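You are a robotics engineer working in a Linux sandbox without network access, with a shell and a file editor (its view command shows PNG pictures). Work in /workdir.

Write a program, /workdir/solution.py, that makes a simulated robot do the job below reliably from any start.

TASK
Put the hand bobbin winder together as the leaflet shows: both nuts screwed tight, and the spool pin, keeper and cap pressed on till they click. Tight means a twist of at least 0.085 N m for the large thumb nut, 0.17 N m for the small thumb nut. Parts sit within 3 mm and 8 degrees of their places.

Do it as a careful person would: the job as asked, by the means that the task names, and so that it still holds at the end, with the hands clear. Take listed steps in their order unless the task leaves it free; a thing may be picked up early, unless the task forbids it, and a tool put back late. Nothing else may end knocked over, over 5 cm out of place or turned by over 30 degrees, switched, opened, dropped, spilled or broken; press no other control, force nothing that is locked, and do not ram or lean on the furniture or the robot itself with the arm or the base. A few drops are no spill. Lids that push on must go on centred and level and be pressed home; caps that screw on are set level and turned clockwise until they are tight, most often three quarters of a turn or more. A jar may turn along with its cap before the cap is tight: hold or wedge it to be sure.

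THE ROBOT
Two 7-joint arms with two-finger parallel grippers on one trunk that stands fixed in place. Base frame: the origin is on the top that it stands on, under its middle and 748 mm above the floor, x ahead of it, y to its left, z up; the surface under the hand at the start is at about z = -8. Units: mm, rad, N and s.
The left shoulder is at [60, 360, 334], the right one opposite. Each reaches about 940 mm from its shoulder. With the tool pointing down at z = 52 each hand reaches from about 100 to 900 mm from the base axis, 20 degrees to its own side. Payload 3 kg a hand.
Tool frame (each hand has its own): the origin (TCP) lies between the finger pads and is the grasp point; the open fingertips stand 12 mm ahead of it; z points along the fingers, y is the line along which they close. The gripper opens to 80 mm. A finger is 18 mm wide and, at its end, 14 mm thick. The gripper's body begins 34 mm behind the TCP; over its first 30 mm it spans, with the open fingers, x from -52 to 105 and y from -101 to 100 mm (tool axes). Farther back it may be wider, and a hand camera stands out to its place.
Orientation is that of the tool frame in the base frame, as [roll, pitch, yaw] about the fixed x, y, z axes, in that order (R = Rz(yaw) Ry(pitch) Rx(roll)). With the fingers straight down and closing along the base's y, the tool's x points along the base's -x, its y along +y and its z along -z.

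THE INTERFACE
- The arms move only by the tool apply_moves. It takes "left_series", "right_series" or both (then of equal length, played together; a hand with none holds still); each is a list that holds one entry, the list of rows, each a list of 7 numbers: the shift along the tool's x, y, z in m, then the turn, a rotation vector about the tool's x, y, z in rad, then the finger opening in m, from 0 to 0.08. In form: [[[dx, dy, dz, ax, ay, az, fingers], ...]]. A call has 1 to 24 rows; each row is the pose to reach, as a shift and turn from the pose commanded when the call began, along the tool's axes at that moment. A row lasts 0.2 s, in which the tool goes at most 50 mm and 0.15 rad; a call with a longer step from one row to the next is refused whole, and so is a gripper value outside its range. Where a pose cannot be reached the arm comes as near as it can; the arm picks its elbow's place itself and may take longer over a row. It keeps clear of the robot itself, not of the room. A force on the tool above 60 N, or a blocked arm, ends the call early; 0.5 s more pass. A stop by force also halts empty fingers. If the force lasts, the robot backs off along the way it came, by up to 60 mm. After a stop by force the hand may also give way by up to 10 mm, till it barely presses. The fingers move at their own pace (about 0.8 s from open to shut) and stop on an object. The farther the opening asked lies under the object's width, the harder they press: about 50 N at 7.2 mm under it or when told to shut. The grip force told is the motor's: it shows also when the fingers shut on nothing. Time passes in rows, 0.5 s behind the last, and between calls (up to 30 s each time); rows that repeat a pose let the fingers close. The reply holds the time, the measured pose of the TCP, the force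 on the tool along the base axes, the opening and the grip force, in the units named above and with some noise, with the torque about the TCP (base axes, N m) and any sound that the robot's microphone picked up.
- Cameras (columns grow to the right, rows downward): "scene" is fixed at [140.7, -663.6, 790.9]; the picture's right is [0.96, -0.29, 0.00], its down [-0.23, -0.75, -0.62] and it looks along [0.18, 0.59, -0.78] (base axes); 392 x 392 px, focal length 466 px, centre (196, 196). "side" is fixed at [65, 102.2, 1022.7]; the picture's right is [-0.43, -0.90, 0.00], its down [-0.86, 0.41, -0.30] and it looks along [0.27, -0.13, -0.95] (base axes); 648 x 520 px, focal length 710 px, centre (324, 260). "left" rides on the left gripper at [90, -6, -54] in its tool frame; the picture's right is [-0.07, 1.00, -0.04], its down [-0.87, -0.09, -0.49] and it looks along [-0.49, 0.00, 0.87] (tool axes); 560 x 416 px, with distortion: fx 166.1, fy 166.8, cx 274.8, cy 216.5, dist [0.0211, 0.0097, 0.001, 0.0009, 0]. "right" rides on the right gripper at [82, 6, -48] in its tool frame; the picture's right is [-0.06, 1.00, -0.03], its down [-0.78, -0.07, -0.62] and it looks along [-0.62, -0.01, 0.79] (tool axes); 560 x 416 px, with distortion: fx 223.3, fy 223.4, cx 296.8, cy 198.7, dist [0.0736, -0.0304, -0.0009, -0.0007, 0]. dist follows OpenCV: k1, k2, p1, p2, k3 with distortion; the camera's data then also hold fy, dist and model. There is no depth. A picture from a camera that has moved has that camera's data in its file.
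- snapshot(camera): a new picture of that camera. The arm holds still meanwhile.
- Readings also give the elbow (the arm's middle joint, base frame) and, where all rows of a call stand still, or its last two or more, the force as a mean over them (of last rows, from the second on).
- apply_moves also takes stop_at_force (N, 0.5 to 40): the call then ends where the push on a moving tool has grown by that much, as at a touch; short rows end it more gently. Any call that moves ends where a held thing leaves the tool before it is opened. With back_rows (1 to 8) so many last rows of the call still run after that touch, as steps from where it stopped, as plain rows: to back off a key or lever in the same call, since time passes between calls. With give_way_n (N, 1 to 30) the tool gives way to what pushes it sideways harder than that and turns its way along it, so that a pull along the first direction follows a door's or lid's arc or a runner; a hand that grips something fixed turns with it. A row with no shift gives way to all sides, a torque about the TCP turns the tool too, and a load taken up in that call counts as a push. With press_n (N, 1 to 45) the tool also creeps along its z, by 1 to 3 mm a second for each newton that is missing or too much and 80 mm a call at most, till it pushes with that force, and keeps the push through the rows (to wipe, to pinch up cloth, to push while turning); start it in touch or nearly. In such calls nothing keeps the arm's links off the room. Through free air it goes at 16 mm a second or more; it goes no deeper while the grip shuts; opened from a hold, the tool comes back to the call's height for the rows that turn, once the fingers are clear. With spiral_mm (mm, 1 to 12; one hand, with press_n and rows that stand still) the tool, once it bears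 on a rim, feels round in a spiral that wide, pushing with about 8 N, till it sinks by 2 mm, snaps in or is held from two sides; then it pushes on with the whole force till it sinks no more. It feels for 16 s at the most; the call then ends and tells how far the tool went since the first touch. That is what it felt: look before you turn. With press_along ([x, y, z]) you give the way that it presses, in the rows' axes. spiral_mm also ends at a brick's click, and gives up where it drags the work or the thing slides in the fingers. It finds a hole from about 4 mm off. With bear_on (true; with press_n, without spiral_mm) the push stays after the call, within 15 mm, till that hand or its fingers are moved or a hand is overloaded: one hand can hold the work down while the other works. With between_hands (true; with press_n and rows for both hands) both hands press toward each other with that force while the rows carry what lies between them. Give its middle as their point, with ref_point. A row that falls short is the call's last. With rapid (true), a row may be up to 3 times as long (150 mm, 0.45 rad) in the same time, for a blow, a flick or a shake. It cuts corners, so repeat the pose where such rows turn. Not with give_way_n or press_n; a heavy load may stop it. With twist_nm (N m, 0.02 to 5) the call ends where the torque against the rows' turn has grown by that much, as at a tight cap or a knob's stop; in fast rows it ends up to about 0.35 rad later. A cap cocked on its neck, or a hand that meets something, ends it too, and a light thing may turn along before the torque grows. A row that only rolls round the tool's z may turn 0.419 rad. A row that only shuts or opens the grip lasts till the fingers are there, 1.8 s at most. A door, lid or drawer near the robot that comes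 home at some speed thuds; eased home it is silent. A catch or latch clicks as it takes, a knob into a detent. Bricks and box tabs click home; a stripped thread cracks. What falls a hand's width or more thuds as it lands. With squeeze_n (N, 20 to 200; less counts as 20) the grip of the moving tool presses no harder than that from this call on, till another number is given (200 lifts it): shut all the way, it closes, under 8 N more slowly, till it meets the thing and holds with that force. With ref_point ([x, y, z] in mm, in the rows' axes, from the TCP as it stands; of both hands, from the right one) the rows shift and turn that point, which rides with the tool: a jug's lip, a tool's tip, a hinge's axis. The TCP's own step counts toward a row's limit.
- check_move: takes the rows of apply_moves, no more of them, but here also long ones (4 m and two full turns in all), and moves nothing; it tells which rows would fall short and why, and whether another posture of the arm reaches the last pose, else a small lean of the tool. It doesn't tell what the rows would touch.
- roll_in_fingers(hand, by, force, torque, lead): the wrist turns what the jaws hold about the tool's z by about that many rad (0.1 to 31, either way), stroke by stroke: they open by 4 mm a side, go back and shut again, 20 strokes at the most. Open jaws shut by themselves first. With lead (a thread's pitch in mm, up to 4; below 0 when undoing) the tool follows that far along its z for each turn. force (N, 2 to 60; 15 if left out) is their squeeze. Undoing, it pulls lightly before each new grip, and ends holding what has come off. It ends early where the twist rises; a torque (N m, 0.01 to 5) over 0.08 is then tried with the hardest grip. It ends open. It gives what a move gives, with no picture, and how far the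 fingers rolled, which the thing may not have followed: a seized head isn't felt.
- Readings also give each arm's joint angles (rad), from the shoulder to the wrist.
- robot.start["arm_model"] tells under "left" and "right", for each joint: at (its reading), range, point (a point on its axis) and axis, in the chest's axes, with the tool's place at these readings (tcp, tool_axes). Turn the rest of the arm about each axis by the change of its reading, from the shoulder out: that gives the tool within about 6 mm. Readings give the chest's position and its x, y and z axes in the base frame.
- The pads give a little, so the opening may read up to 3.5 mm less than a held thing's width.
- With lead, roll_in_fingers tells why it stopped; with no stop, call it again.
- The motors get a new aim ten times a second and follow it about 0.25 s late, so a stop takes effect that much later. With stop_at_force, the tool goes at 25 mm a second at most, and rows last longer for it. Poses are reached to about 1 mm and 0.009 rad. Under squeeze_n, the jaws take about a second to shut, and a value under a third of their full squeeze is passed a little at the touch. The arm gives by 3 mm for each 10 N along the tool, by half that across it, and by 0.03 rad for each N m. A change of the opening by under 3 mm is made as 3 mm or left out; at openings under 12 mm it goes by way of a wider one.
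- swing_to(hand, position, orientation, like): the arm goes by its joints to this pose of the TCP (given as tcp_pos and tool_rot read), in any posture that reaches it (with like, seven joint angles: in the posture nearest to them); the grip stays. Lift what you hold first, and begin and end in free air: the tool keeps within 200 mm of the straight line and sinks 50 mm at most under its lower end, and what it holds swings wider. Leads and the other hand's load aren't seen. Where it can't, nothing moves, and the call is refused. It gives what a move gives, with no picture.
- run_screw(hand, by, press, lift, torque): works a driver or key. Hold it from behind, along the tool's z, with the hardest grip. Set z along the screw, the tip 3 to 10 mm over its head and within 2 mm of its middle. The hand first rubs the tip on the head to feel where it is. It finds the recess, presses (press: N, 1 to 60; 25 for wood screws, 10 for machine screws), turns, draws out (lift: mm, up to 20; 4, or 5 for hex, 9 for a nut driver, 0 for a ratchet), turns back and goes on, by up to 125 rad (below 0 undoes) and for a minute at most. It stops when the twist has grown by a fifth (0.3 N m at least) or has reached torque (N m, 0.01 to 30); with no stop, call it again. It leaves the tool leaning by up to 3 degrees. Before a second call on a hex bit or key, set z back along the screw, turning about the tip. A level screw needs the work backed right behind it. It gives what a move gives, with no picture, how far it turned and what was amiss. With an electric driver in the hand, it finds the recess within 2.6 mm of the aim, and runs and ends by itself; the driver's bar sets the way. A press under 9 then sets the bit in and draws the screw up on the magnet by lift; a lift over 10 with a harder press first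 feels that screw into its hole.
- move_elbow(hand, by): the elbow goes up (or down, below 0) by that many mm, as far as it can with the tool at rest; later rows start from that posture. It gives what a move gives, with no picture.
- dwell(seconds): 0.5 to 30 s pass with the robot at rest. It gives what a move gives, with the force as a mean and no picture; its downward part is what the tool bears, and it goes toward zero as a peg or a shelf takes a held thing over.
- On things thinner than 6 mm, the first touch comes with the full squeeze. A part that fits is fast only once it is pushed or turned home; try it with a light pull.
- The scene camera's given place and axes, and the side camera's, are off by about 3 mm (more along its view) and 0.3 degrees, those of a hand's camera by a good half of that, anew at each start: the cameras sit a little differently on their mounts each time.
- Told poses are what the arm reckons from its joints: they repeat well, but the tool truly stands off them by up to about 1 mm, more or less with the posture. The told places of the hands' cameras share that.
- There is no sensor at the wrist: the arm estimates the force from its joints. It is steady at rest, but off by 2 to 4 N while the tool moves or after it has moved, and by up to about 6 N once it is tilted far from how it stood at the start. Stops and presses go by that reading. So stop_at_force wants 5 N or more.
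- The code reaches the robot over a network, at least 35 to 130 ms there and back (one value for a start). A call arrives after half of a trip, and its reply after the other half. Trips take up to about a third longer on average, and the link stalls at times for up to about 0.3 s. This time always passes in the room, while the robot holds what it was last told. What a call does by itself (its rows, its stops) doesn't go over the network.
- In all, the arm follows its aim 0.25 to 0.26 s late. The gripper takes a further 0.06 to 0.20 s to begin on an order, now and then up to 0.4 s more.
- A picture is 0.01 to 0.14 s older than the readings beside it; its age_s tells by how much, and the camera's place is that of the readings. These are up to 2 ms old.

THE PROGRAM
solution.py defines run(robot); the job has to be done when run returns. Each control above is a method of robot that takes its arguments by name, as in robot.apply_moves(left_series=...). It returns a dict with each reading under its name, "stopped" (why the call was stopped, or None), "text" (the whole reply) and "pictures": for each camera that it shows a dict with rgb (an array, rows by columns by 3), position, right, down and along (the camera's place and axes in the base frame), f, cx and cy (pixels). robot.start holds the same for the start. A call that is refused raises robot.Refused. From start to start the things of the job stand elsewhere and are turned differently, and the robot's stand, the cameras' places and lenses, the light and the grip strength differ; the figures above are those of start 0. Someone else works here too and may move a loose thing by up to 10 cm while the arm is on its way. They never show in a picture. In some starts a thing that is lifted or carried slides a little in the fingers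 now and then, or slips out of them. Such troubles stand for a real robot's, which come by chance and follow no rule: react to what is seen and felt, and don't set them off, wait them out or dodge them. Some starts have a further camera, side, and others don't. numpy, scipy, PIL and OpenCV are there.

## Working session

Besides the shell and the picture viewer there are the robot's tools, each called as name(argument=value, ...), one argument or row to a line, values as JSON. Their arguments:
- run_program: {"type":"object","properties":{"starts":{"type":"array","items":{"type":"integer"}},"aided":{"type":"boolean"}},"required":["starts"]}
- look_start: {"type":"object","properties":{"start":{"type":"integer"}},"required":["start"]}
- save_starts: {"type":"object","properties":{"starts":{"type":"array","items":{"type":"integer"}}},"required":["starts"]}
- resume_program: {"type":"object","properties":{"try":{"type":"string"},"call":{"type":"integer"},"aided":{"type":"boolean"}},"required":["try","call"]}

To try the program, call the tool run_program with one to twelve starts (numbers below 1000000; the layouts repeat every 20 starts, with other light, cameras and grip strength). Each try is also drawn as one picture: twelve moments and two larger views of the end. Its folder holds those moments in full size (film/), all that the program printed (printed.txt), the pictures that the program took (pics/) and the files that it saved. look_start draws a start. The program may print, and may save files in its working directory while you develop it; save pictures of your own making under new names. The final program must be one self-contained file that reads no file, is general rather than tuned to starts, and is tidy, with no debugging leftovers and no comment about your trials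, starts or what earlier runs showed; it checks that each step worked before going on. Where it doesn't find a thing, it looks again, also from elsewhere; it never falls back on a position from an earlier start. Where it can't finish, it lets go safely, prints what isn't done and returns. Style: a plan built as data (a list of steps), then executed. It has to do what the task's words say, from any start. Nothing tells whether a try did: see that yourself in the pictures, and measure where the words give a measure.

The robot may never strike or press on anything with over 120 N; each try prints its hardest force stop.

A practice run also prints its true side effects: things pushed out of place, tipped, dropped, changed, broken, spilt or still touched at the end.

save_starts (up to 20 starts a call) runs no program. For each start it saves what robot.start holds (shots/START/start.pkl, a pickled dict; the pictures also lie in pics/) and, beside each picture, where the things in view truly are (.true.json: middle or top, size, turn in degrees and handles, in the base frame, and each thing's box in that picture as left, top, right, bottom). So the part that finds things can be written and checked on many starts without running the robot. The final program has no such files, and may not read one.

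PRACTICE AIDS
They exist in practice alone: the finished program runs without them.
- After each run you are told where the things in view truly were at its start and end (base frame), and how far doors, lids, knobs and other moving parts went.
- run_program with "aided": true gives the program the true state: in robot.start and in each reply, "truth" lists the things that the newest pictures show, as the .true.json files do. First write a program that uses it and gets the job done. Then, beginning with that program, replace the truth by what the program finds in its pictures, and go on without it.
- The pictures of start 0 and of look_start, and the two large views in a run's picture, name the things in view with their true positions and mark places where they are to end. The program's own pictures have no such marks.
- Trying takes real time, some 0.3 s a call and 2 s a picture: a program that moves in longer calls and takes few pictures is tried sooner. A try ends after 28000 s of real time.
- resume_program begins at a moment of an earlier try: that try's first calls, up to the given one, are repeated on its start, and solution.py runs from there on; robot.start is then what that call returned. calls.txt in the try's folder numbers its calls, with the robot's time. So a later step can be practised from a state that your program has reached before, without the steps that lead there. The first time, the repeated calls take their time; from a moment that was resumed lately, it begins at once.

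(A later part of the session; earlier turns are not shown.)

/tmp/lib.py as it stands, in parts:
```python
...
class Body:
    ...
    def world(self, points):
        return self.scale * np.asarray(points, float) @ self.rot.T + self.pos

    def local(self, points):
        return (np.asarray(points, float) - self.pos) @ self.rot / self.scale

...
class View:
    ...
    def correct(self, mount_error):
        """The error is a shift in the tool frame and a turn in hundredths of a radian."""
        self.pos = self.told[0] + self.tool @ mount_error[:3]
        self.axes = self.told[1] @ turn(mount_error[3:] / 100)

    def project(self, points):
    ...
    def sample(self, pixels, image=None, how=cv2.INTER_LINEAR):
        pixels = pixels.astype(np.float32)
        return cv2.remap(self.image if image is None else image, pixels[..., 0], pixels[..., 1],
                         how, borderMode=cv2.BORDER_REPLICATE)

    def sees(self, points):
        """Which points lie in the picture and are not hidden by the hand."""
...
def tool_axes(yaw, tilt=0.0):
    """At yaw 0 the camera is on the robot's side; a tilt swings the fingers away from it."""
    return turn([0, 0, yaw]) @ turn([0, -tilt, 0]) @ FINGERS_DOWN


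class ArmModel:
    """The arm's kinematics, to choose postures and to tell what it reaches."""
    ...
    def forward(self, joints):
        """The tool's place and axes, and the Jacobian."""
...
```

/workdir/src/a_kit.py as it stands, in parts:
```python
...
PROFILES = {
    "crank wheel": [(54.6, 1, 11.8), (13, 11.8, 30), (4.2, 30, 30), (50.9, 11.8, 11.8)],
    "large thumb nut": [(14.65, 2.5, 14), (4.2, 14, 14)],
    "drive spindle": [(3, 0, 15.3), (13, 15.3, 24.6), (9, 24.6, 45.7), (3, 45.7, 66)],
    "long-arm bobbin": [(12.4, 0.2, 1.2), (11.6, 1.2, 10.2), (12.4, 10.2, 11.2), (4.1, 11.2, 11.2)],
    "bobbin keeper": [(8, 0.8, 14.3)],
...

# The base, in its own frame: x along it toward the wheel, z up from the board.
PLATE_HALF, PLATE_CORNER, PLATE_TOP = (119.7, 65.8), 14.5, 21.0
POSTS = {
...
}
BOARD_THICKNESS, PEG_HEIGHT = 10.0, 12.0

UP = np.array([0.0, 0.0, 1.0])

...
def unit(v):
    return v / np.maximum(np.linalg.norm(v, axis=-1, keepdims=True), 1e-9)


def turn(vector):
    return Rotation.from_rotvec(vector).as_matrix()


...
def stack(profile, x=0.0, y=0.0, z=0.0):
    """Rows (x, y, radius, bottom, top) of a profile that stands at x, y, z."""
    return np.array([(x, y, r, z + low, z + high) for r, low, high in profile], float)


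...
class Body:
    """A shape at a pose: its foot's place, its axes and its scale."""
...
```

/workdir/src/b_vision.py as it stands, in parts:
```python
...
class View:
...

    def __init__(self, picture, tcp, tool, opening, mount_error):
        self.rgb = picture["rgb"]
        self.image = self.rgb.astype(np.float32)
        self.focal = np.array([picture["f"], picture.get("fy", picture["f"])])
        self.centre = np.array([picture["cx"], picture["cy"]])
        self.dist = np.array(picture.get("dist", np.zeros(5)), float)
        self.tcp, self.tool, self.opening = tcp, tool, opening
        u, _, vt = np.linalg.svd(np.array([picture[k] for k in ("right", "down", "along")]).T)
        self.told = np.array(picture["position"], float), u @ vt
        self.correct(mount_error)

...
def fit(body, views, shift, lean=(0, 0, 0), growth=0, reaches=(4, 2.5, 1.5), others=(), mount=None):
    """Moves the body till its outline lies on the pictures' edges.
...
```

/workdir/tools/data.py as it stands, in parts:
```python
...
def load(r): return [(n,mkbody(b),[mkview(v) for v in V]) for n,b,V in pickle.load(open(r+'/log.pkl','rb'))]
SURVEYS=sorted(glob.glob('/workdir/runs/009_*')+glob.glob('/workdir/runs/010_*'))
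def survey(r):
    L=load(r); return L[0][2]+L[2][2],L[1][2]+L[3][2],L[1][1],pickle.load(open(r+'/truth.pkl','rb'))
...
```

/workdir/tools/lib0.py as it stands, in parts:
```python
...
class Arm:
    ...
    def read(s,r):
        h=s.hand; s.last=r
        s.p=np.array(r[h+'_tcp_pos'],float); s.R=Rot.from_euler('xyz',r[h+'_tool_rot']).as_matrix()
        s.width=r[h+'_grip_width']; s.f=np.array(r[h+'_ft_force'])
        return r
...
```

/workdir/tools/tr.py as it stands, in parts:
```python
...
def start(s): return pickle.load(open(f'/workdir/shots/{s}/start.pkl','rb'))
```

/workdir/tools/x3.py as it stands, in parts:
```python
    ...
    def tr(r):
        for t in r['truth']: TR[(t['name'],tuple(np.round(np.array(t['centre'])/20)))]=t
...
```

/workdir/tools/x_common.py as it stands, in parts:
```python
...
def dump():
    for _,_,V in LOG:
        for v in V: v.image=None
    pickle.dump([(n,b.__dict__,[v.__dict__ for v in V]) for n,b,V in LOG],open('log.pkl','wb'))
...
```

View /workdir/v/a.png

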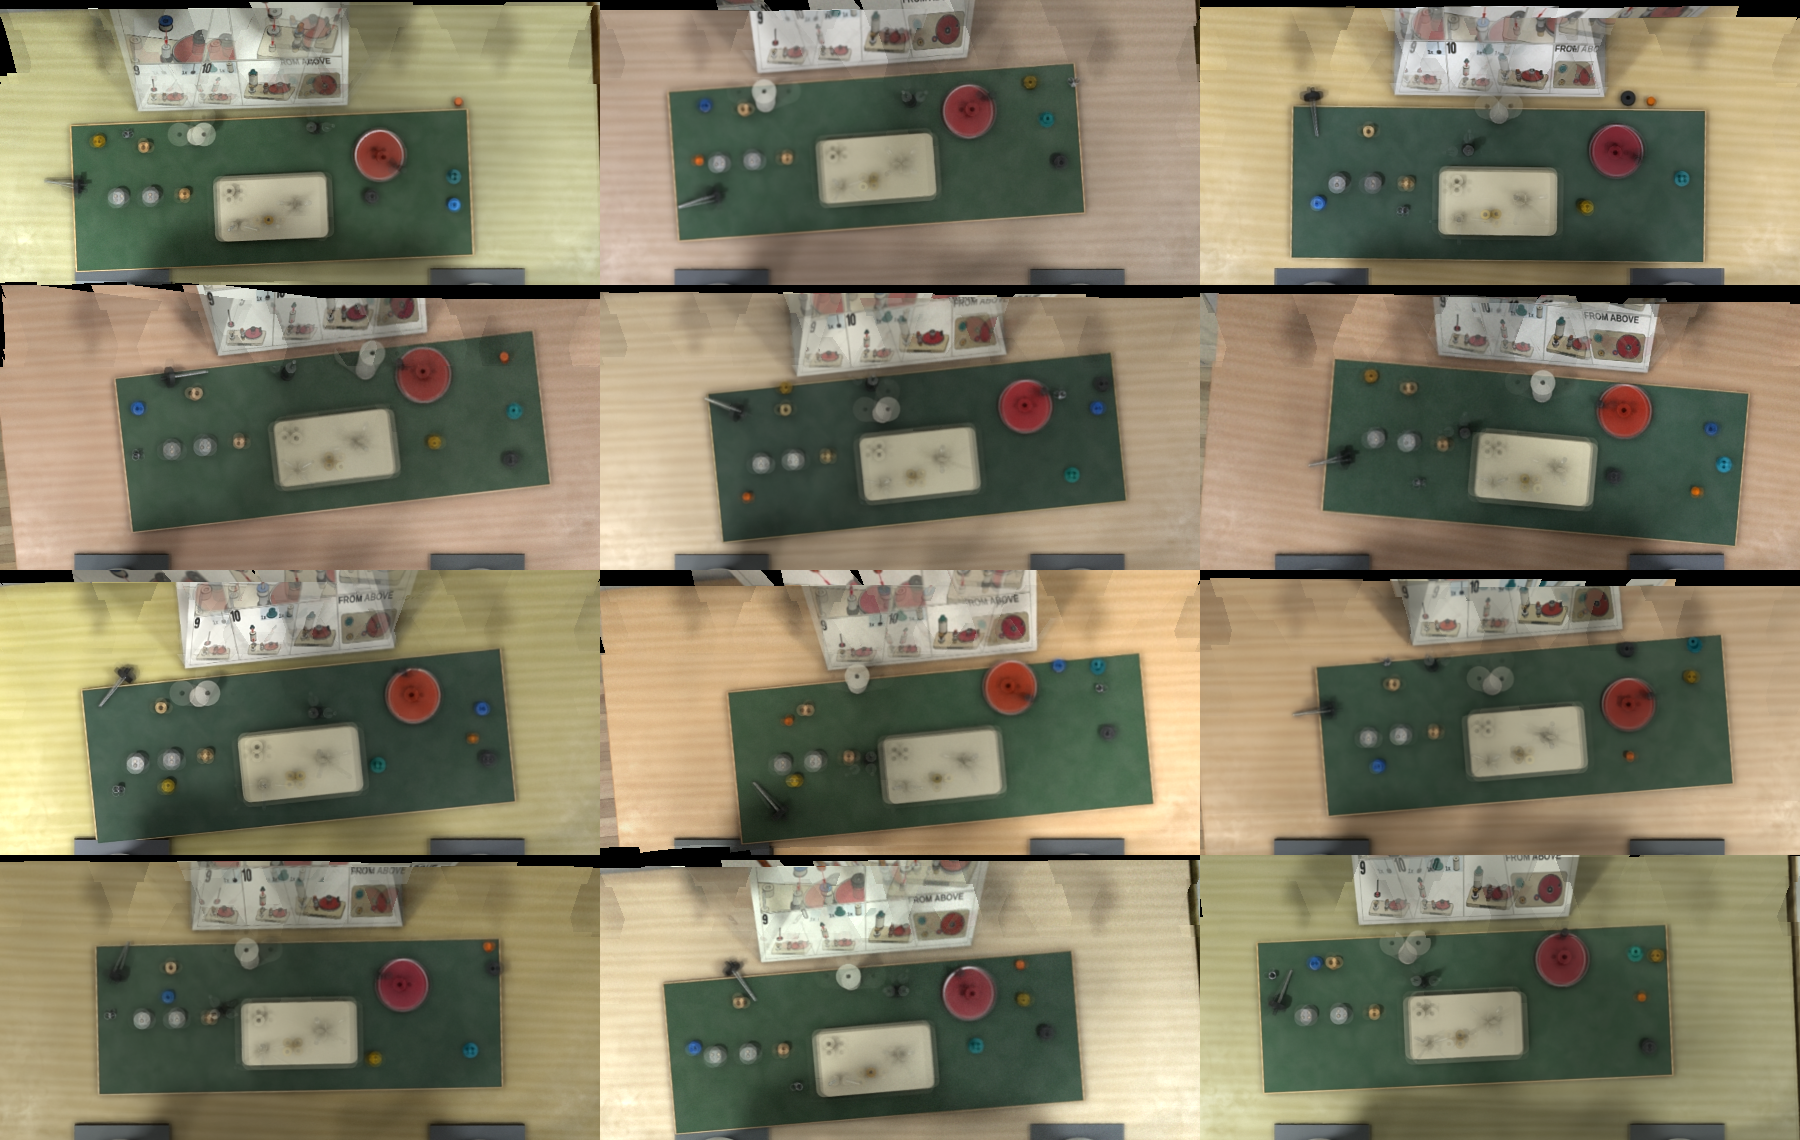

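```bash
cd /workdir && cat > /tmp/t.py <<'E'
import sys; sys.path[:0]=['/workdir/tools']
from data import *
def white(C,base):
    P=base.world([(x,y,21) for x in range(-100,101,20) for y in (-55,-10,15,55)])
    return np.median(np.vstack([v.sample(v.project(P)[None])[0][v.sees(P)] for v in C]),0)
def col(V,P):
    S=0;W=1e-9
    for v in V:
        d=P-v.pos; w=v.sees(P)*(-d[...,2]/np.linalg.norm(d,axis=-1))**8
        S=S+np.log(v.sample(v.project(P)[None])[0]+8)*w[...,None]; W=W+w
    c=np.median(S/W[...,None],0); return np.array([c[0]-c[1],c[2]-c[1],c.mean()])
F={"crank wheel":(35,11.8),"large thumb nut":(10,14),"drive spindle":(6,45.7),"long-arm bobbin":(8.5,11.2),"bobbin keeper":(4,14.3),"tension disc":(11,17),"tension spring":(5.5,15.6),"small thumb nut":(8,14),"large spool":(12,62),"spool cap":(7,17)}
R={n:[] for n in F}; R['board']=[];R['table']=[]
a=np.linspace(0,6.28,24)
for r in SURVEYS:
    V,C,base,T=survey(r)
    for k in (0,6):
        w=white(C[k:k+6],base)
        for v in V[k:k+6]: v.image=v.image/w*[170,165,140]
    for t in T:
        n=t['name']
        if n in F:
            rr,z=np.array(F[n])*base.scale
            if n=='tension disc': z-=12*base.scale
            R[n].append(col(V,np.c_[t['centre'][0]+rr*np.cos(a),t['centre'][1]+rr*np.sin(a),a*0+t['foot_top_z'][0]+z]))
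        if n=='project board': print(base.local(t['centre'])[:2],np.array(t['size'])/base.scale,t['yaw']-np.degrees(np.arctan2(base.rot[1,0],base.rot[0,0])))
    R['board'].append(col(V,base.world(np.c_[a*100-300,a*0-90,a*0])));R['table'].append(col(V,base.world(np.c_[a*0+480,a*30,a*0])))
for n,c in R.items(): c=np.array(c); print('%18s'%n,c.mean(0),c.std(0),c.min(0),c.max(0))
print([t for t in T if 'leaflet' in t['name']])
E
python3 /tmp/t.py
```

```text
[-0.19 35.73] [865.24 322.02  29.27] -0.3451727224493908
[ 0.36 34.86] [858.63 319.49  29.43] -0.20773375306669095
[ 0.14 35.17] [863.2  321.36  29.12] -0.1947597303263393
[ 0.58 34.95] [859.61 319.43  28.48] -0.5109260196448702
[-0.09 36.14] [858.18 319.05  28.43] 0.11168312820795734
[ 0.47 34.73] [857.87 319.14  28.73] -0.4943307698325441
[-0.46 35.33] [864.17 321.12  28.64] 0.2129048619732714
[ 0.25 34.52] [858.26 319.79  28.88] 0.5068658608288388
[-0.25 34.31] [859.14 319.68  29.44] 0.4498916916722493
[-0.37 34.2 ] [858.01 319.51  28.57] -0.2208062951314247
[ 1.44 34.04] [859.74 319.66  29.25] 0.07918639211990808
[ 0.34 34.59] [859.05 319.79  29.26] 0.3902502890344266
[-0.94 34.95] [861.59 320.76  29.07] -0.06695565042558371
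[ 0.4  35.49] [861.35 320.88  28.78] 0.297828311205663
[ 0.25 35.4 ] [859.84 319.48  28.76] 0.27764202079367806
[-0.53 34.81] [862.29 321.    29.37] 0.008491361080345428
[ 0.69 34.9 ] [861.97 320.59  29.24] -0.43414432668086533
[ 0.72 35.87] [860.56 320.56  29.04] -0.24128341828019018
       crank wheel [ 0.85 -0.08  4.35] [0.1  0.17 0.11] [ 0.72 -0.4   4.2 ] [1.   0.19 4.6 ]
   large thumb nut [-0.03  0.    4.2 ] [0.01 0.02 0.15] [-0.06 -0.04  3.93] [-0.01  0.04  4.48]
     drive spindle [-0.02 -0.03  4.69] [0.01 0.02 0.11] [-0.04 -0.08  4.51] [-0.    0.02  4.91]
   long-arm bobbin [-0.63  0.49  4.58] [0.09 0.05 0.15] [-0.83  0.37  4.37] [-0.46  0.6   4.84]
     bobbin keeper [ 0.59 -0.88  4.65] [0.06 0.32 0.15] [ 0.45 -1.53  4.43] [ 0.68 -0.34  4.99]
      tension disc [-0.02 -0.03  5.06] [0.01 0.02 0.12] [-0.05 -0.07  4.79] [0.01 0.03 5.27]
    tension spring [-0.05 -0.02  4.66] [0.03 0.03 0.11] [-0.1  -0.07  4.42] [0.03 0.02 4.92]
   small thumb nut [ 0.21 -1.06  4.49] [0.04 0.27 0.12] [ 0.13 -1.66  4.23] [ 0.29 -0.65  4.63]
       large spool [ 0.   -0.1   5.23] [0.02 0.03 0.18] [-0.04 -0.14  4.98] [ 0.03 -0.05  5.52]
         spool cap [-0.85  0.02  4.6 ] [0.11 0.07 0.15] [-1.05 -0.13  4.2 ] [-0.61  0.16  4.87]
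             board [-0.24 -0.21  4.1 ] [0.03 0.04 0.1 ] [-0.29 -0.29  3.94] [-0.18 -0.14  4.29]
             table [ 0.09 -0.26  5.14] [0.05 0.07 0.14] [ 0.01 -0.41  4.93] [ 0.17 -0.13  5.39]
[{'name': 'bobbin winder leaflet', 'centre': [618.0, -109.0, 128.0], 'size': [420.0, 193.0, 265.0], 'yaw': -92.0, 'tilt': 0, 'foot_top_z': [-5.0, 261.0]}]
```

```bash
cd /workdir && python3 - <<'E'
import re
p='src/b_vision.py'; s=open(p).read()
s=s.replace('''    def __init__(self, picture, tcp, tool, opening, mount_error):
        self.rgb = picture["rgb"]
        self.image = self.rgb.astype(np.float32)
''','''    def __init__(self, picture, tcp, tool, opening, mount_error, gain=1.0):
        self.rgb = picture["rgb"]
        self.image = (self.rgb * gain).astype(np.float32)
''')
open(p,'w').write(s)
p='src/a_kit.py'; s=open(p).read()
s=s.replace('''
# The base, in its own frame''','''
# Tints are (log red/green, log blue/green, log brightness), as mean and spread, once the
# camera is balanced on the base plate. A face is the radius and height of what shows from above.
PLATE_COLOUR = (170, 165, 140)
BOARD_TINT = (-0.24, -0.21, 4.1), (0.12, 0.12, 0.45)
PAPER_TINT = (-0.02, -0.03, 5.2), (0.06, 0.06, 0.45)
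LOOKS = {
    "crank wheel": ((51, 12), (0.85, -0.1, 4.4), (0.3, 0.45, 0.5)),
    "long-arm bobbin": ((12, 11), (-0.63, 0.49, 4.6), (0.3, 0.2, 0.5)),
    "spool cap": ((16, 6), (-0.85, 0.02, 4.4), (0.3, 0.2, 0.5)),
    "bobbin keeper": ((8, 14), (0.59, -0.9, 4.65), (0.2, 0.7, 0.5)),
    "small thumb nut": ((12.5, 14), (0.21, -1.1, 4.5), (0.13, 0.45, 0.5)),
    "large spool": ((20, 62), (0.0, -0.1, 5.25), (0.07, 0.08, 0.45)),
    "tension disc": ((17, 5), (-0.02, -0.03, 5.05), (0.07, 0.07, 0.45)),
    "large thumb nut": ((14.5, 14), (-0.03, 0.0, 4.15), (0.08, 0.08, 0.4)),
    "spool pin": ((18, 22), (-0.03, -0.01, 4.3), (0.09, 0.09, 0.9)),
    "drive spindle": ((10, 42), (-0.02, -0.02, 4.5), (0.08, 0.08, 0.7)),
    "tension spring": ((7.5, 13), (-0.05, -0.02, 4.4), (0.1, 0.1, 0.9)),
    "holder": ((11, 18), (0.18, -0.35, 5.0), (0.1, 0.2, 0.4)),
}

# The base, in its own frame''')
s=s.replace('''BOARD_THICKNESS, PEG_HEIGHT = 10.0, 12.0
''','''BOARD_THICKNESS, PEG_HEIGHT = 10.0, 12.0
LEAFLET_HALF, LEAFLET_HEIGHT, LEAFLET_LEAN = 210.0, 268.0, 0.48
''')
open(p,'w').write(s)
E
cat > src/c_search.py <<'E'
# --------------------------------------------------------------------------- searching

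def likeness(tints, mean, spread):
    return np.exp(-0.5 * (((tints - mean) / spread) ** 2).sum(-1)).astype(np.float32)


def tint(rgb):
    red, green, blue = np.moveaxis(np.log(rgb + 8), -1, 0)
    return np.stack([red - green, blue - green, (red + green + blue) / 3], -1)


class Chart:
    """Several views merged into a map of the work top, as seen from straight above."""
    PITCH = 2.0

    def __init__(self, views, low=(130, -620), high=(700, 620)):
        self.views = views
        self.grid = np.stack(np.meshgrid(*map(np.arange, low, high, [self.PITCH] * 2), indexing="ij"), -1)

    def tints(self, height):
        """The map on which things at that height are sharp. Steep views count the most."""
        points = np.dstack([self.grid, np.broadcast_to(height, self.grid.shape[:2])])
        coarse = points[2::4, 2::4]
        total, weights = 0.0, 1e-9
        for view in self.views:
            weight = cv2.erode(view.sees(coarse) * unit(view.pos - coarse)[..., 2] ** 8, None)
            weight = cv2.resize(weight, points.shape[1::-1])[..., None]
            total, weights = total + weight * tint(view.sample(view.project(points))), weights + weight
        return total / weights

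    def matches(self, values, shape, headings=(0.0,), count=1):
        """Where a flat shape stands out best on a map: a list of (contrast, place, heading).

        shape(u, v) tells which points lie inside, with u along its heading.
        """
        x, y = np.mgrid[-120:121, -120:121] * self.PITCH
        contrasts = []
        for heading in headings:
            cos, sin = np.cos(heading), np.sin(heading)
            inside = shape(x * cos + y * sin, y * cos - x * sin).astype(np.float32)
            around = cv2.dilate(inside, cv2.getStructuringElement(cv2.MORPH_ELLIPSE, (9, 9))) - inside
            cut = np.argwhere(around + around[::-1, ::-1]).min()
            kernel = (inside / inside.sum() - around / around.sum())[cut:-cut, cut:-cut]
            contrasts.append(cv2.filter2D(values.astype(np.float32), -1, kernel))
        best, which = np.max(contrasts, 0), np.argmax(contrasts, 0)
        peaks = np.argwhere(best >= cv2.dilate(best, np.ones((15, 15))))
        peaks = peaks[np.argsort(-best[tuple(peaks.T)])[:count]]
        return [(best[i, j], self.grid[i, j], headings[which[i, j]]) for i, j in peaks]


E
git mv src/c_hand.py src/d_hand.py 2>/dev/null || mv src/c_hand.py src/d_hand.py
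cat >> tools/data.py <<'E'
def white(C,base):
    P=base.world([(x,y,21) for x in range(-100,101,20) for y in (-55,-10,15,55)])
    return np.median(np.vstack([v.sample(v.project(P)[None])[0][v.sees(P)] for v in C]),0)
def balanced(r):
    V,C,base,T=survey(r)
    for k in (0,6):
        w=white(C[k:k+6],base)
        for v in V[k:k+6]+C[k:k+6]: v.image=(v.image/w*[170,165,140]).astype(np.float32)
    return V,C,base,T
E
cat > /tmp/t.py <<'E'
import sys; sys.path[:0]=['/workdir/tools']
from data import *
from multiprocessing import Pool
cv2.setNumThreads(1)
def one(r):
    V,C,base,T=balanced(r); s=base.scale; t0=time.time()
    ch=Chart(V); loc=base.local(np.dstack([ch.grid,ch.grid[...,0]*0]))
    def ground(xy):
        l=base.local(np.concatenate([xy,xy[...,:1]*0],-1)); return base.pos[2]-10*s*~((abs(l[...,0])<430)&(abs(l[...,1]-35)<160))
    G=ground(ch.grid); out=[]
    for n,((rr,z),m,sp) in LOOKS.items():
        e=12*(n=='tension disc')
        L=likeness(ch.tints(G+(z+e if n!='spool pin' else 13)*s),m,sp)
        if n=='spool pin':
            rows=stack(PROFILES[n])
            M=ch.matches(L,lambda u,v:np.any([(abs(v)<r*s)&(u>(lo-49)*s)&(u<(hi-49)*s) for r,lo,hi in PROFILES[n]],0),np.arange(0,6.28,.13),4)
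        else: M=ch.matches(L,lambda u,v:np.hypot(u,v)<rr*s,count=4)
        tt=[np.array(t['centre'][:2]) for t in T if t['name']==n]
        row=[]
        for c,p,hd in M:
            d=min([np.linalg.norm(p-t) for t in tt]+[99])
            W=sorted(V,key=lambda v:np.linalg.norm(v.pos[:2]-p))[:4]
            if n=='spool pin':
                R=turn([0,0,hd])@turn([0,np.radians(102),0]); b=Body(n,np.array([*p,ground(p)+12*s])-R[:,2]*49*s,R,s); b,q=fit(b,W,(3,3,5),(.1,.1,.1),reaches=(5,3,2,1.5))
            else: b,q=fit(Body(n,[*p,ground(p)+e*s],np.eye(3),s),W,(3,3,1),reaches=(3,1.5))
            row.append((c,q,d))
        out.append((n,row))
    return r,out,time.time()-t0
with Pool(2) as P: RES=P.map(one,SURVEYS)
pickle.dump(RES,open('/tmp/res.pkl','wb'))
print([round(x[2]) for x in RES])
for i,n in enumerate(LOOKS):
    print(n)
    for k,f in (('contrast',lambda c:c[0]),('edges',lambda c:c[1]),('prod',lambda c:c[0]*c[1])):
        if n=='holder': print('  ',k,[[int(100*f(c)) for c in o[i][1][:3]] for r,o,_ in RES]); continue
        print('  %8s'%k,' '.join('%2d/%2d'%(100*min([f(c) for c in o[i][1] if c[2]<8] or [0]),100*max([f(c) for c in o[i][1] if c[2]>=8])) for r,o,_ in RES))
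E
OMP_NUM_THREADS=1 OPENBLAS_NUM_THREADS=1 python3 /tmp/t.py
```

```text
[8, 11, 8, 10, 10, 9, 9, 8, 8, 8, 8, 9, 10, 9, 9, 10, 9, 9]
crank wheel
  contrast 74/ 8 78/12 64/ 6 78/ 8 69/ 9 72/16 73/ 6 61/16 73/ 9 64/ 7 71/12 70/13 60/13 78/11 76/11 67/ 7 79/ 6 75/18
     edges 87/32 88/32 90/34 88/31 84/26 83/39 89/35 89/34 88/27 91/30 82/29 90/28 85/29 69/19 87/28 83/31 91/29 89/30
      prod 65/ 2 69/ 4 58/ 2 69/ 2 59/ 2 60/ 6 65/ 2 55/ 5 65/ 2 59/ 2 58/ 3 64/ 3 51/ 3 54/ 2 66/ 3 56/ 2 72/ 1 68/ 5
long-arm bobbin
  contrast 60/24 72/ 1 65/ 2 75/ 2 60/ 0 71/ 5 71/ 3 74/ 3 70/ 2 59/ 2 78/ 2 79/ 0 62/ 0 70/ 8 63/ 3 76/ 0 68/ 4 67/ 3
     edges 88/60 84/42 86/48 79/45 81/26 81/46 85/57 82/48 84/43 82/38 80/50 86/35 83/43 72/38 87/45 87/49 86/46 81/34
      prod 54/14 61/ 0 56/ 1 59/ 0 49/ 0 58/ 2 61/ 2 61/ 1 59/ 0 49/ 1 63/ 0 68/ 0 52/ 0 50/ 3 56/ 1 66/ 0 58/ 2 55/ 1
spool cap
  contrast 58/ 9 56/ 5 57/ 8 75/ 3 45/ 6 25/21 48/15 66/ 4 39/25 44/10 54/13 50/10 50/ 4 64/ 6 53/13 55/12 63/11 43/21
     edges 89/37 92/28 93/37 93/15 87/26 94/32 92/45 84/54 94/29 91/39 83/36 94/40 91/32 80/33 87/40 88/33 95/48 93/39
      prod 52/ 2 52/ 1 53/ 2 70/ 0 39/ 1 23/ 5 44/ 7 56/ 2 37/ 7 40/ 4 45/ 4 47/ 3 45/ 1 51/ 1 47/ 5 49/ 3 60/ 5 40/ 7
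bobbin keeper
  contrast 65/27 78/17 62/18 66/15 83/19 66/14 62/21 84/43 79/19 78/14 75/20 74/15 62/15 57/33 55/20 59/23 74/24 85/27
     edges 92/42 86/57 98/58 77/42 84/18 85/62 86/47 87/45 86/52 94/42 92/47 96/45 83/44 88/30 88/53 73/32 100/39 92/50
      prod 60/11 67/ 8 61/10 51/ 6 70/ 3 56/ 7 53/10 73/19 68/10 74/ 5 69/ 8 71/ 6 52/ 6 50/10 48/ 9 43/ 7 74/ 8 78/13
small thumb nut
  contrast 76/35 53/34 54/44 76/26 50/26 47/36 65/37 81/24 71/19 64/24 54/26 66/27 61/31 36/30 76/29 74/27 70/24 73/29
     edges 90/26 93/29 92/60 89/54 81/48 82/57 94/64 80/45 89/57 85/55 83/42 87/45 87/55 81/50 85/50 77/59 94/47 90/52
      prod 68/ 7 50/ 9 49/12 68/ 6 41/ 5 39/12 61/12 65/ 6 63/ 7 55/ 6 45/ 8 58/ 7 54/ 8 29/ 6 65/ 7 57/ 9 66/ 7 66/10
large spool
  contrast 63/39 45/41 52/35 62/39 70/39 67/35 47/44 59/47 70/43 77/49 67/43 81/46 51/36 69/45 64/40 75/38 62/53 68/37
     edges 92/22 94/13 91/22 86/23 91/18 91/23 98/38 92/26 93/27 92/25 89/29 87/20 84/12 83/24 92/23 94/23 94/20 90/25
      prod 59/ 8 42/ 5 48/ 8 54/ 9 64/ 6 61/ 8 46/16 54/12 65/11 72/11 60/10 71/ 9 43/ 4 58/10 59/ 8 71/ 9 59/ 8 62/ 8
tension disc
  contrast 79/42 67/51 56/44 83/39 84/36 79/49 74/42 55/33 81/35 78/37 72/50 83/34 65/49 74/56 72/43 75/32 75/35 75/47
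     edges 86/25 96/22 91/26 87/37 91/25 88/41 91/33 87/21 90/31 90/31 81/28 87/27 88/29 87/11 86/28 93/32 89/34 92/54
      prod 68/10 65/10 51/12 73/14 77/ 8 69/20 68/13 48/ 6 73/11 71/11 58/10 73/ 9 58/13 66/ 5 64/12 74/10 67/11 71/25
large thumb nut
  contrast 72/43 79/47 56/47 73/48 68/42 73/38 77/38 60/38 63/44 71/41 74/35 69/41 68/35 72/41 75/43 72/50 74/41 71/42
     edges 75/46 79/31 85/46 68/28 53/32 76/45 77/43 73/36 74/31 69/32 64/38 76/24 70/35 65/37 66/42 79/40 79/37 77/42
      prod 54/20 63/12 48/18 50/13 36/13 56/17 59/16 44/13 47/11 50/11 47/13 53/ 9 48/12 47/14 50/18 57/20 59/12 54/15
spool pin
  contrast 42/43 54/33 45/32 52/34 41/30 35/28 48/32 39/39 35/30 44/30 43/35 51/33 42/30 51/36 41/32 46/34 50/33 47/31
     edges 56/24 67/31 55/35 65/36 75/28 50/34 82/46 63/34 73/24 81/24 77/35 73/24 66/32 61/31 78/44 73/34 74/28 74/32
      prod 23/ 9 36/10 25/11 34/12 31/ 8 17/ 9 39/13 25/13 25/ 7 35/ 7 33/10 37/ 8 28/10 31/11 32/14 34/11 37/ 9 35/10
drive spindle
  contrast 67/45 80/45 74/56 73/45 71/47 81/46 79/47 61/45 69/48 61/50 73/44 68/41 79/50 75/47 76/47 64/49 75/46 67/65
     edges 83/34 84/34 85/44 78/25 74/20 77/31 82/40 70/14 72/13 80/23 76/37 85/21 68/30 68/23 81/24 82/29 81/39 82/32
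      prod 56/15 68/14 63/22 57/11 53/ 9 63/13 65/18 43/ 6 50/ 6 50/ 9 55/16 58/ 8 54/13 51/10 62/11 53/14 61/16 55/17
tension spring
  contrast 70/44 61/40 49/48 61/47 58/39 67/50 50/45 79/58 68/45 56/43 64/48 57/47 55/45 65/49 74/44 58/45 64/47 64/48
     edges 80/49 76/39 84/57 83/48 73/41 76/66 84/46 77/45 56/63 72/38 88/49 76/48 85/35 71/32 64/44 75/36 84/48 87/43
      prod 56/21 46/15 42/27 51/21 42/14 51/33 43/19 61/22 39/26 41/15 56/19 43/21 47/15 46/14 48/18 43/15 54/23 56/21
holder
   contrast [[70, 59, 24], [74, 65, 21], [58, 47, 38], [59, 50, 34], [53, 45, 22], [63, 60, 32], [66, 46, 20], [67, 64, 42], [74, 67, 38], [55, 51, 26], [71, 56, 32], [75, 70, 24], [56, 55, 29], [66, 59, 25], [59, 49, 29], [64, 50, 43], [74, 71, 26], [79, 74, 27]]
   edges [[89, 91, 22], [79, 95, 20], [94, 97, 32], [90, 98, 11], [83, 93, 17], [86, 95, 13], [95, 99, 2], [94, 84, 17], [83, 95, 0], [88, 92, 16], [85, 93, 24], [86, 97, 15], [93, 91, 15], [81, 93, 5], [88, 91, 34], [93, 97, 14], [88, 96, 19], [82, 95, 17]]
   prod [[63, 54, 5], [59, 63, 4], [55, 45, 12], [53, 49, 3], [44, 42, 3], [55, 57, 4], [63, 46, 0], [63, 54, 7], [62, 64, 0], [49, 47, 4], [61, 53, 7], [65, 69, 3], [53, 50, 4], [54, 55, 1], [52, 44, 10], [60, 49, 6], [65, 69, 5], [65, 71, 4]]
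```

```bash
cd /workdir && ls src
cat > /tmp/t.py <<'E'
import sys; sys.path[:0]=['/workdir/tools']
from data import *
from multiprocessing import Pool
cv2.setNumThreads(1)
def one(r):
    V0,C,base,T=survey(r); s=base.scale; t0=time.time()
    W=V0[4:6]
    for v in W: v.correct(np.zeros(6))
    ch=Chart(W,(130,-350),(600,350))
    b=ch.tints(25)[...,2]; b[b<1]=np.median(b)
    M=ch.matches(b,lambda u,v:(abs(u)<118)&(abs(v)<66),np.arange(0,np.pi,0.07),2)
    c,p,hd=M[0]
    F=[fit(Body('base',[*p,4],turn([0,0,hd+k]),0.96,base.rows),W,(8,8,8),(0,0,.1),4,(10,6,4,2.5,1.5)) for k in (0,np.pi)]
    bb=max(F,key=lambda f:f[1])[0]
    o='%s c %.2f/%.2f q %.2f %.2f d %s ds %.3f yaw %.3f t %.1f'%(r[-2:],c,M[1][0],F[0][1],F[1][1],bb.pos-base.pos,bb.scale-s,Rotation.from_matrix(bb.rot@base.rot.T).magnitude(),time.time()-t0)
    V,C,base,T=balanced(r); ch=Chart(V); t=ch.tints(base.pos[2])
    m=cv2.morphologyEx((likeness(t,*BOARD_TINT)>0.3).astype(np.uint8),cv2.MORPH_OPEN,np.ones((5,5)))
    cs=max(cv2.findContours(m,cv2.RETR_EXTERNAL,cv2.CHAIN_APPROX_NONE)[0],key=cv2.contourArea)[:,0]
    (x,y),sz,an=cv2.minAreaRect(ch.grid[cs[:,1],cs[:,0]].astype(np.float32))
    o+=' | board %s %s'%(base.local([x,y,0])[:2],np.sort(sz)-np.array([320,860])*s)
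    t=ch.tints(base.pos[2]-5); yaw=np.arctan2(base.rot[1,0],base.rot[0,0])
    L=likeness(t,*PAPER_TINT); L=cv2.morphologyEx(L,cv2.MORPH_CLOSE,np.ones((5,5)))
    M=ch.matches(L,lambda u,v:(abs(u)<210)&(abs(v)<12),yaw+np.arange(-.1,.11,.02),2); c,p,hd=M[0]
    tl=[t for t in T if 'leaflet' in t['name']][0]; Rl=turn([0,0,np.radians(tl['yaw'])])
    o+=' | leaf %.2f %.2f %s %.1f'%(c,M[1][0],((np.r_[p,0]-tl['centre'])@Rl)[:2],np.degrees(hd)-tl['yaw'])
    return o
with Pool(2) as P: print('\n'.join(P.map(one,SURVEYS)))
E
OMP_NUM_THREADS=1 OPENBLAS_NUM_THREADS=1 python3 /tmp/t.py
```

```text
a_kit.py
b_vision.py
c_search.py
d_hand.py
21 c 0.97/0.47 q 0.45 0.81 d [ 0.73 -1.13  1.93] ds 0.002 yaw 0.002 t 0.8 | board [ 0.54 35.44] [-7.4  -4.89] | leaf 0.47 0.24 [ -0.   -86.05] -0.8
22 c 0.87/0.40 q 0.56 0.84 d [ 0.42 -0.66 -3.24] ds 0.005 yaw 0.000 t 0.6 | board [ 0.83 35.03] [-8.52 -9.76] | leaf 0.55 0.19 [  2.19 -83.36] 0.2
23 c 1.03/0.47 q 0.56 0.93 d [-1.32 -0.28  3.93] ds 0.004 yaw 0.004 t 0.7 | board [-0.05 35.3 ] [-7.5  -5.56] | leaf 0.55 0.48 [  0.48 -85.  ] 0.2
25 c 1.07/0.49 q 0.40 0.85 d [0.17 0.09 1.23] ds 0.002 yaw 0.000 t 0.8 | board [-0.21 34.93] [-8.56 -8.9 ] | leaf 0.55 0.18 [  0.27 -83.49] 0.5
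26 c 1.06/0.51 q 0.49 0.86 d [ 1.55 -0.71 -2.82] ds 0.004 yaw 0.001 t 0.7 | board [ 0.1  35.52] [ -9.29 -10.21] | leaf 0.40 0.24 [ -0.82 -84.38] -0.1
27 c 1.20/0.44 q 0.54 0.89 d [-0.26 -3.19  2.58] ds 0.003 yaw 0.004 t 0.8 | board [ 0.37 35.49] [ -8.3 -11.4] | leaf 0.56 0.29 [  0.17 -82.3 ] 0.5
28 c 1.08/0.48 q 0.53 0.93 d [0.22 1.39 2.37] ds 0.003 yaw 0.002 t 0.8 | board [-0.   35.16] [-7.22 -5.04] | leaf 0.50 0.21 [ -0.82 -84.38] -0.2
29 c 1.04/0.52 q 0.48 0.88 d [-0.79  0.61  1.25] ds -0.001 yaw 0.005 t 0.6 | board [-0.34 34.37] [-10.33 -11.97] | leaf 0.27 0.18 [ -0.82 -84.38] -0.5
30 c 0.95/0.47 q 0.50 0.85 d [ 0.57 -3.42 -0.14] ds 0.004 yaw 0.003 t 0.5 | board [ 0.43 34.65] [-8.63 -9.48] | leaf 0.36 0.22 [  0.82 -82.39] -0.4
31 c 1.01/0.39 q 0.55 0.92 d [-0.16 -1.2  -3.21] ds 0.001 yaw 0.002 t 0.5 | board [ 0.16 34.86] [ -9.3  -11.04] | leaf 0.34 0.23 [ -1.43 -81.99] 0.2
32 c 1.10/0.57 q 0.47 0.83 d [0.   1.29 1.64] ds 0.001 yaw 0.003 t 0.8 | board [ 0.76 34.86] [-8.4  -8.73] | leaf 0.40 0.19 [  0.65 -84.38] -0.1
33 c 1.02/0.44 q 0.50 0.88 d [-1.11 -1.4   2.44] ds 0.002 yaw 0.000 t 0.5 | board [ 0.12 34.75] [-8.39 -9.4 ] | leaf 0.47 0.11 [  1.07 -84.09] 0.6
34 c 1.20/0.57 q 0.47 0.90 d [ 0.98 -1.31 -0.34] ds 0.002 yaw 0.000 t 0.6 | board [-0.77 35.09] [-8.87 -9.47] | leaf 0.52 0.23 [ -0.35 -84.29] 0.1
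35 c 1.00/0.60 q 0.46 0.83 d [-0.81 -0.84  1.02] ds 0.002 yaw 0.002 t 0.7 | board [ 1.01 34.08] [-6.84 -6.83] | leaf 0.41 0.37 [ -1.56 -85.46] -0.3
36 c 0.85/0.41 q 0.50 0.86 d [ 0.85 -0.33 -4.8 ] ds -0.003 yaw 0.006 t 0.7 | board [-0.5  35.31] [-9.03 -9.52] | leaf 0.56 0.24 [ -0.35 -84.29] -0.3
37 c 1.01/0.48 q 0.53 0.90 d [-0.21 -2.18 -0.59] ds 0.006 yaw 0.001 t 0.7 | board [ 1.16 35.17] [-8.42 -6.28] | leaf 0.36 0.20 [  2.34 -84.12] -0.0
38 c 1.09/0.41 q 0.48 0.87 d [-1.84  1.37 -0.69] ds 0.004 yaw 0.001 t 0.7 | board [ 0.77 35.41] [-8.17 -7.08] | leaf 0.36 0.33 [  0.35 -83.1 ] 0.4
39 c 0.98/0.42 q 0.51 0.87 d [ 0.66 -1.57  1.5 ] ds 0.003 yaw 0.003 t 0.8 | board [ 0.43 35.09] [-9.04 -8.92] | leaf 0.42 0.21 [  1.93 -83.98] 0.5
```

```bash
cd /workdir
cat > /tmp/t.py <<'E'
import sys; sys.path[:0]=['/workdir/tools']
from data import *
c=np.array([(v.told[0]-v.tcp)@v.tool for r in SURVEYS for v in survey(r)[0][::6]]); print(c.min(0),c.max(0))
st=tr.start(0); A=ArmModel(st,'left'); print(np.array(st['arm_model']['left']['range']).T)
def elbow(j):
    rot,shift=np.eye(3),np.zeros(3); P=[]
    for point,step in zip(A.points,turn(A.axes*(j-A.rest)[:,None])):
        P.append(rot@point+shift); shift,rot=shift+rot@(point-step@point),rot@step
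    return P[3],P[5]
for d in (320,280,240,200,170):
  for z in (15,150):
    j=np.array([0,-.2,0,2.7,0,.6,0.])
    for q5 in (0,.3,.6,.9,1.2,1.5,1.8,2.1):
        def f(x):
            p,R,_=A.forward(np.insert(x,4,q5)); return np.r_[(p-[60+d,360,z])/400,Rotation.from_matrix(tool_axes(0)@R.T).as_rotvec()]
        r=least_squares(f,np.delete(j,4)); j=np.insert(r.x,4,q5)
        if q5 in(0,.6,1.2,1.8): print(d,z,j,'%.0e'%r.cost,elbow(j)[0].round(),elbow(j)[1].round(),((j>A.low)&(j<A.high)).all())
E
python3 /tmp/t.py
```

```text
[ 81.34  -6.08 -55.41] [ 94.41   5.5  -48.52]
[[-2.86 -1.73 -2.86  0.1  -2.86 -0.58 -3.65]
 [ 2.86  1.73  2.86  3.04  2.86  3.12  2.08]]
320 15 [-0.    0.31 -0.    2.9   0.   -0.06 -0.  ] 5e-25 [234. 360. 610.] [292. 360. 222.] True
320 15 [ 0.07  0.32  0.08  2.86  0.6  -0.05 -0.45] 4e-20 [235. 341. 609.] [301. 321. 222.] True
320 15 [ 0.45  0.35 -0.18  2.77  1.2   0.07 -0.92] 1e-27 [232. 293. 603.] [327. 290. 222.] True
320 15 [ 1.72  1.22 -1.18  2.75  1.8   1.1  -1.01] 3e-17 [ 88.  44. 412.] [334. 285. 222.] True
320 150 [ 0.   -0.31 -0.    2.97  0.    0.48 -0.  ] 4e-17 [ 42. 360. 660.] [292. 360. 357.] True
320 150 [-0.69 -0.41  0.85  2.94  0.6   0.56 -0.41] 7e-20 [ 40. 263. 645.] [299. 325. 357.] True
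320 150 [-1.12 -0.94  1.38  2.87  1.2   1.02 -0.81] 9e-19 [ 26. 103. 533.] [319. 297. 357.] True
320 150 [-1.26 -2.29  1.55  2.85  1.8   2.26 -0.88] 3e-20 [ 65. 108. 126.] [324. 293. 357.] False
280 15 [-0.    0.29 -0.    3.01  0.   -0.15 -0.  ] 2e-21 [228. 360. 614.] [252. 360. 222.] False
280 15 [-0.13  0.3   0.29  2.97  0.6  -0.15 -0.45] 1e-17 [232. 359. 612.] [261. 322. 222.] True
280 15 [-0.13  0.34  0.39  2.88  1.2  -0.14 -0.95] 7e-30 [240. 352. 606.] [289. 288. 222.] True
280 15 [-0.29  0.43  0.55  2.72  1.8  -0.22 -1.59] 4e-31 [259. 375. 592.] [342. 272. 222.] True
280 150 [ 0.   -0.45 -0.    3.09  0.    0.5  -0.  ] 7e-29 [ -5. 360. 654.] [252. 360. 357.] False
280 150 [-0.48 -0.52  0.67  3.07  0.6   0.58 -0.39] 4e-24 [ -7. 268. 640.] [259. 327. 357.] False
280 150 [-0.95 -0.99  1.29  2.99  1.2   1.03 -0.78] 8e-31 [-22. 110. 528.] [278. 298. 357.] False
280 150 [-1.08 -2.35  1.64  2.97  1.8   2.32 -0.85] 1e-17 [ 29. 126. 108.] [282. 294. 357.] False
240 15 [-0.    0.28 -0.    3.11  0.   -0.25 -0.  ] 1e-17 [227. 360. 614.] [212. 360. 222.] False
240 15 [-0.33  0.32  0.49  3.08  0.6  -0.27 -0.45] 4e-27 [233. 379. 610.] [221. 322. 222.] False
240 15 [-0.67  0.5   0.89  2.96  1.2  -0.41 -1.02] 7e-24 [255. 433. 586.] [254. 285. 222.] True
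240 15 [ 1.28  0.45 -0.8   2.9   1.8   0.33 -1.29] 2e-05 [171. 195. 593.] [277. 276. 224.] True
240 150 [-0.   -0.64 -0.    3.22  0.    0.57 -0.  ] 2e-20 [-64. 360. 636.] [212. 360. 357.] False
240 150 [-0.31 -0.69  0.57  3.19  0.6   0.65 -0.36] 5e-27 [-66. 272. 622.] [218. 329. 357.] False
240 150 [-0.76 -1.08  1.21  3.12  1.2   1.09 -0.73] 2e-17 [-80. 122. 508.] [235. 301. 357.] False
240 150 [-0.86 -2.38  1.76  3.1   1.8   2.37 -0.8 ] 2e-29 [-14. 149.  95.] [239. 297. 357.] False
200 15 [-0.    0.31 -0.    3.2   0.   -0.37 -0.  ] 2e-23 [235. 360. 610.] [172. 360. 222.] False
200 15 [-0.5   0.39  0.64  3.17  0.6  -0.41 -0.46] 7e-23 [243. 403. 601.] [181. 321. 222.] False
200 15 [-1.09  1.    1.11  3.01  1.2  -0.94 -1.24] 4e-05 [257. 579. 474.] [234. 277. 224.] False
200 15 [ 1.48  0.4  -0.93  3.    1.8   0.35 -1.23] 1e-03 [141. 197. 605.] [244. 277. 235.] False
200 150 [-0.   -0.93 -0.    3.35  0.    0.73 -0.  ] 3e-28 [-145.  360.  588.] [172. 360. 357.] False
200 150 [-0.18 -0.96  0.52  3.32  0.6   0.8  -0.31] 4e-28 [-147.  280.  574.] [176. 334. 357.] False
200 150 [-0.53 -1.27  1.16  3.26  1.2   1.22 -0.64] 1e-19 [-154.  148.  460.] [189. 308. 357.] False
200 150 [-0.57 -2.34  1.9   3.24  1.8   2.37 -0.71] 6e-30 [-73. 182.  94.] [193. 303. 357.] False
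170 15 [-0.    0.37 -0.    3.27  0.   -0.49 -0.  ] 5e-29 [250. 360. 600.] [142. 360. 222.] False
170 15 [-0.58  0.48  0.69  3.23  0.6  -0.55 -0.47] 4e-21 [258. 427. 585.] [152. 320. 222.] False
170 15 [-1.11  0.98  1.13  3.08  1.2  -0.94 -1.2 ] 8e-04 [251. 579. 482.] [209. 278. 233.] False
170 15 [ 1.69  0.36 -1.07  3.08  1.8   0.35 -1.18] 3e-03 [114. 205. 616.] [216. 279. 244.] False
170 150 [-0.   -1.33 -0.    3.46  0.    1.02 -0.  ] 3e-27 [-228.  360.  489.] [142. 360. 357.] False
170 150 [-0.06 -1.33  0.54  3.44  0.6   1.08 -0.23] 5e-24 [-227.  300.  479.] [144. 340. 357.] False
170 150 [-0.28 -1.51  1.18  3.38  1.2   1.42 -0.5 ] 2e-20 [-221.  201.  384.] [153. 318. 357.] False
170 150 [-0.28 -2.23  1.98  3.37  1.8   2.3  -0.56] 1e-30 [-140.  225.  114.] [155. 314. 357.] False
```

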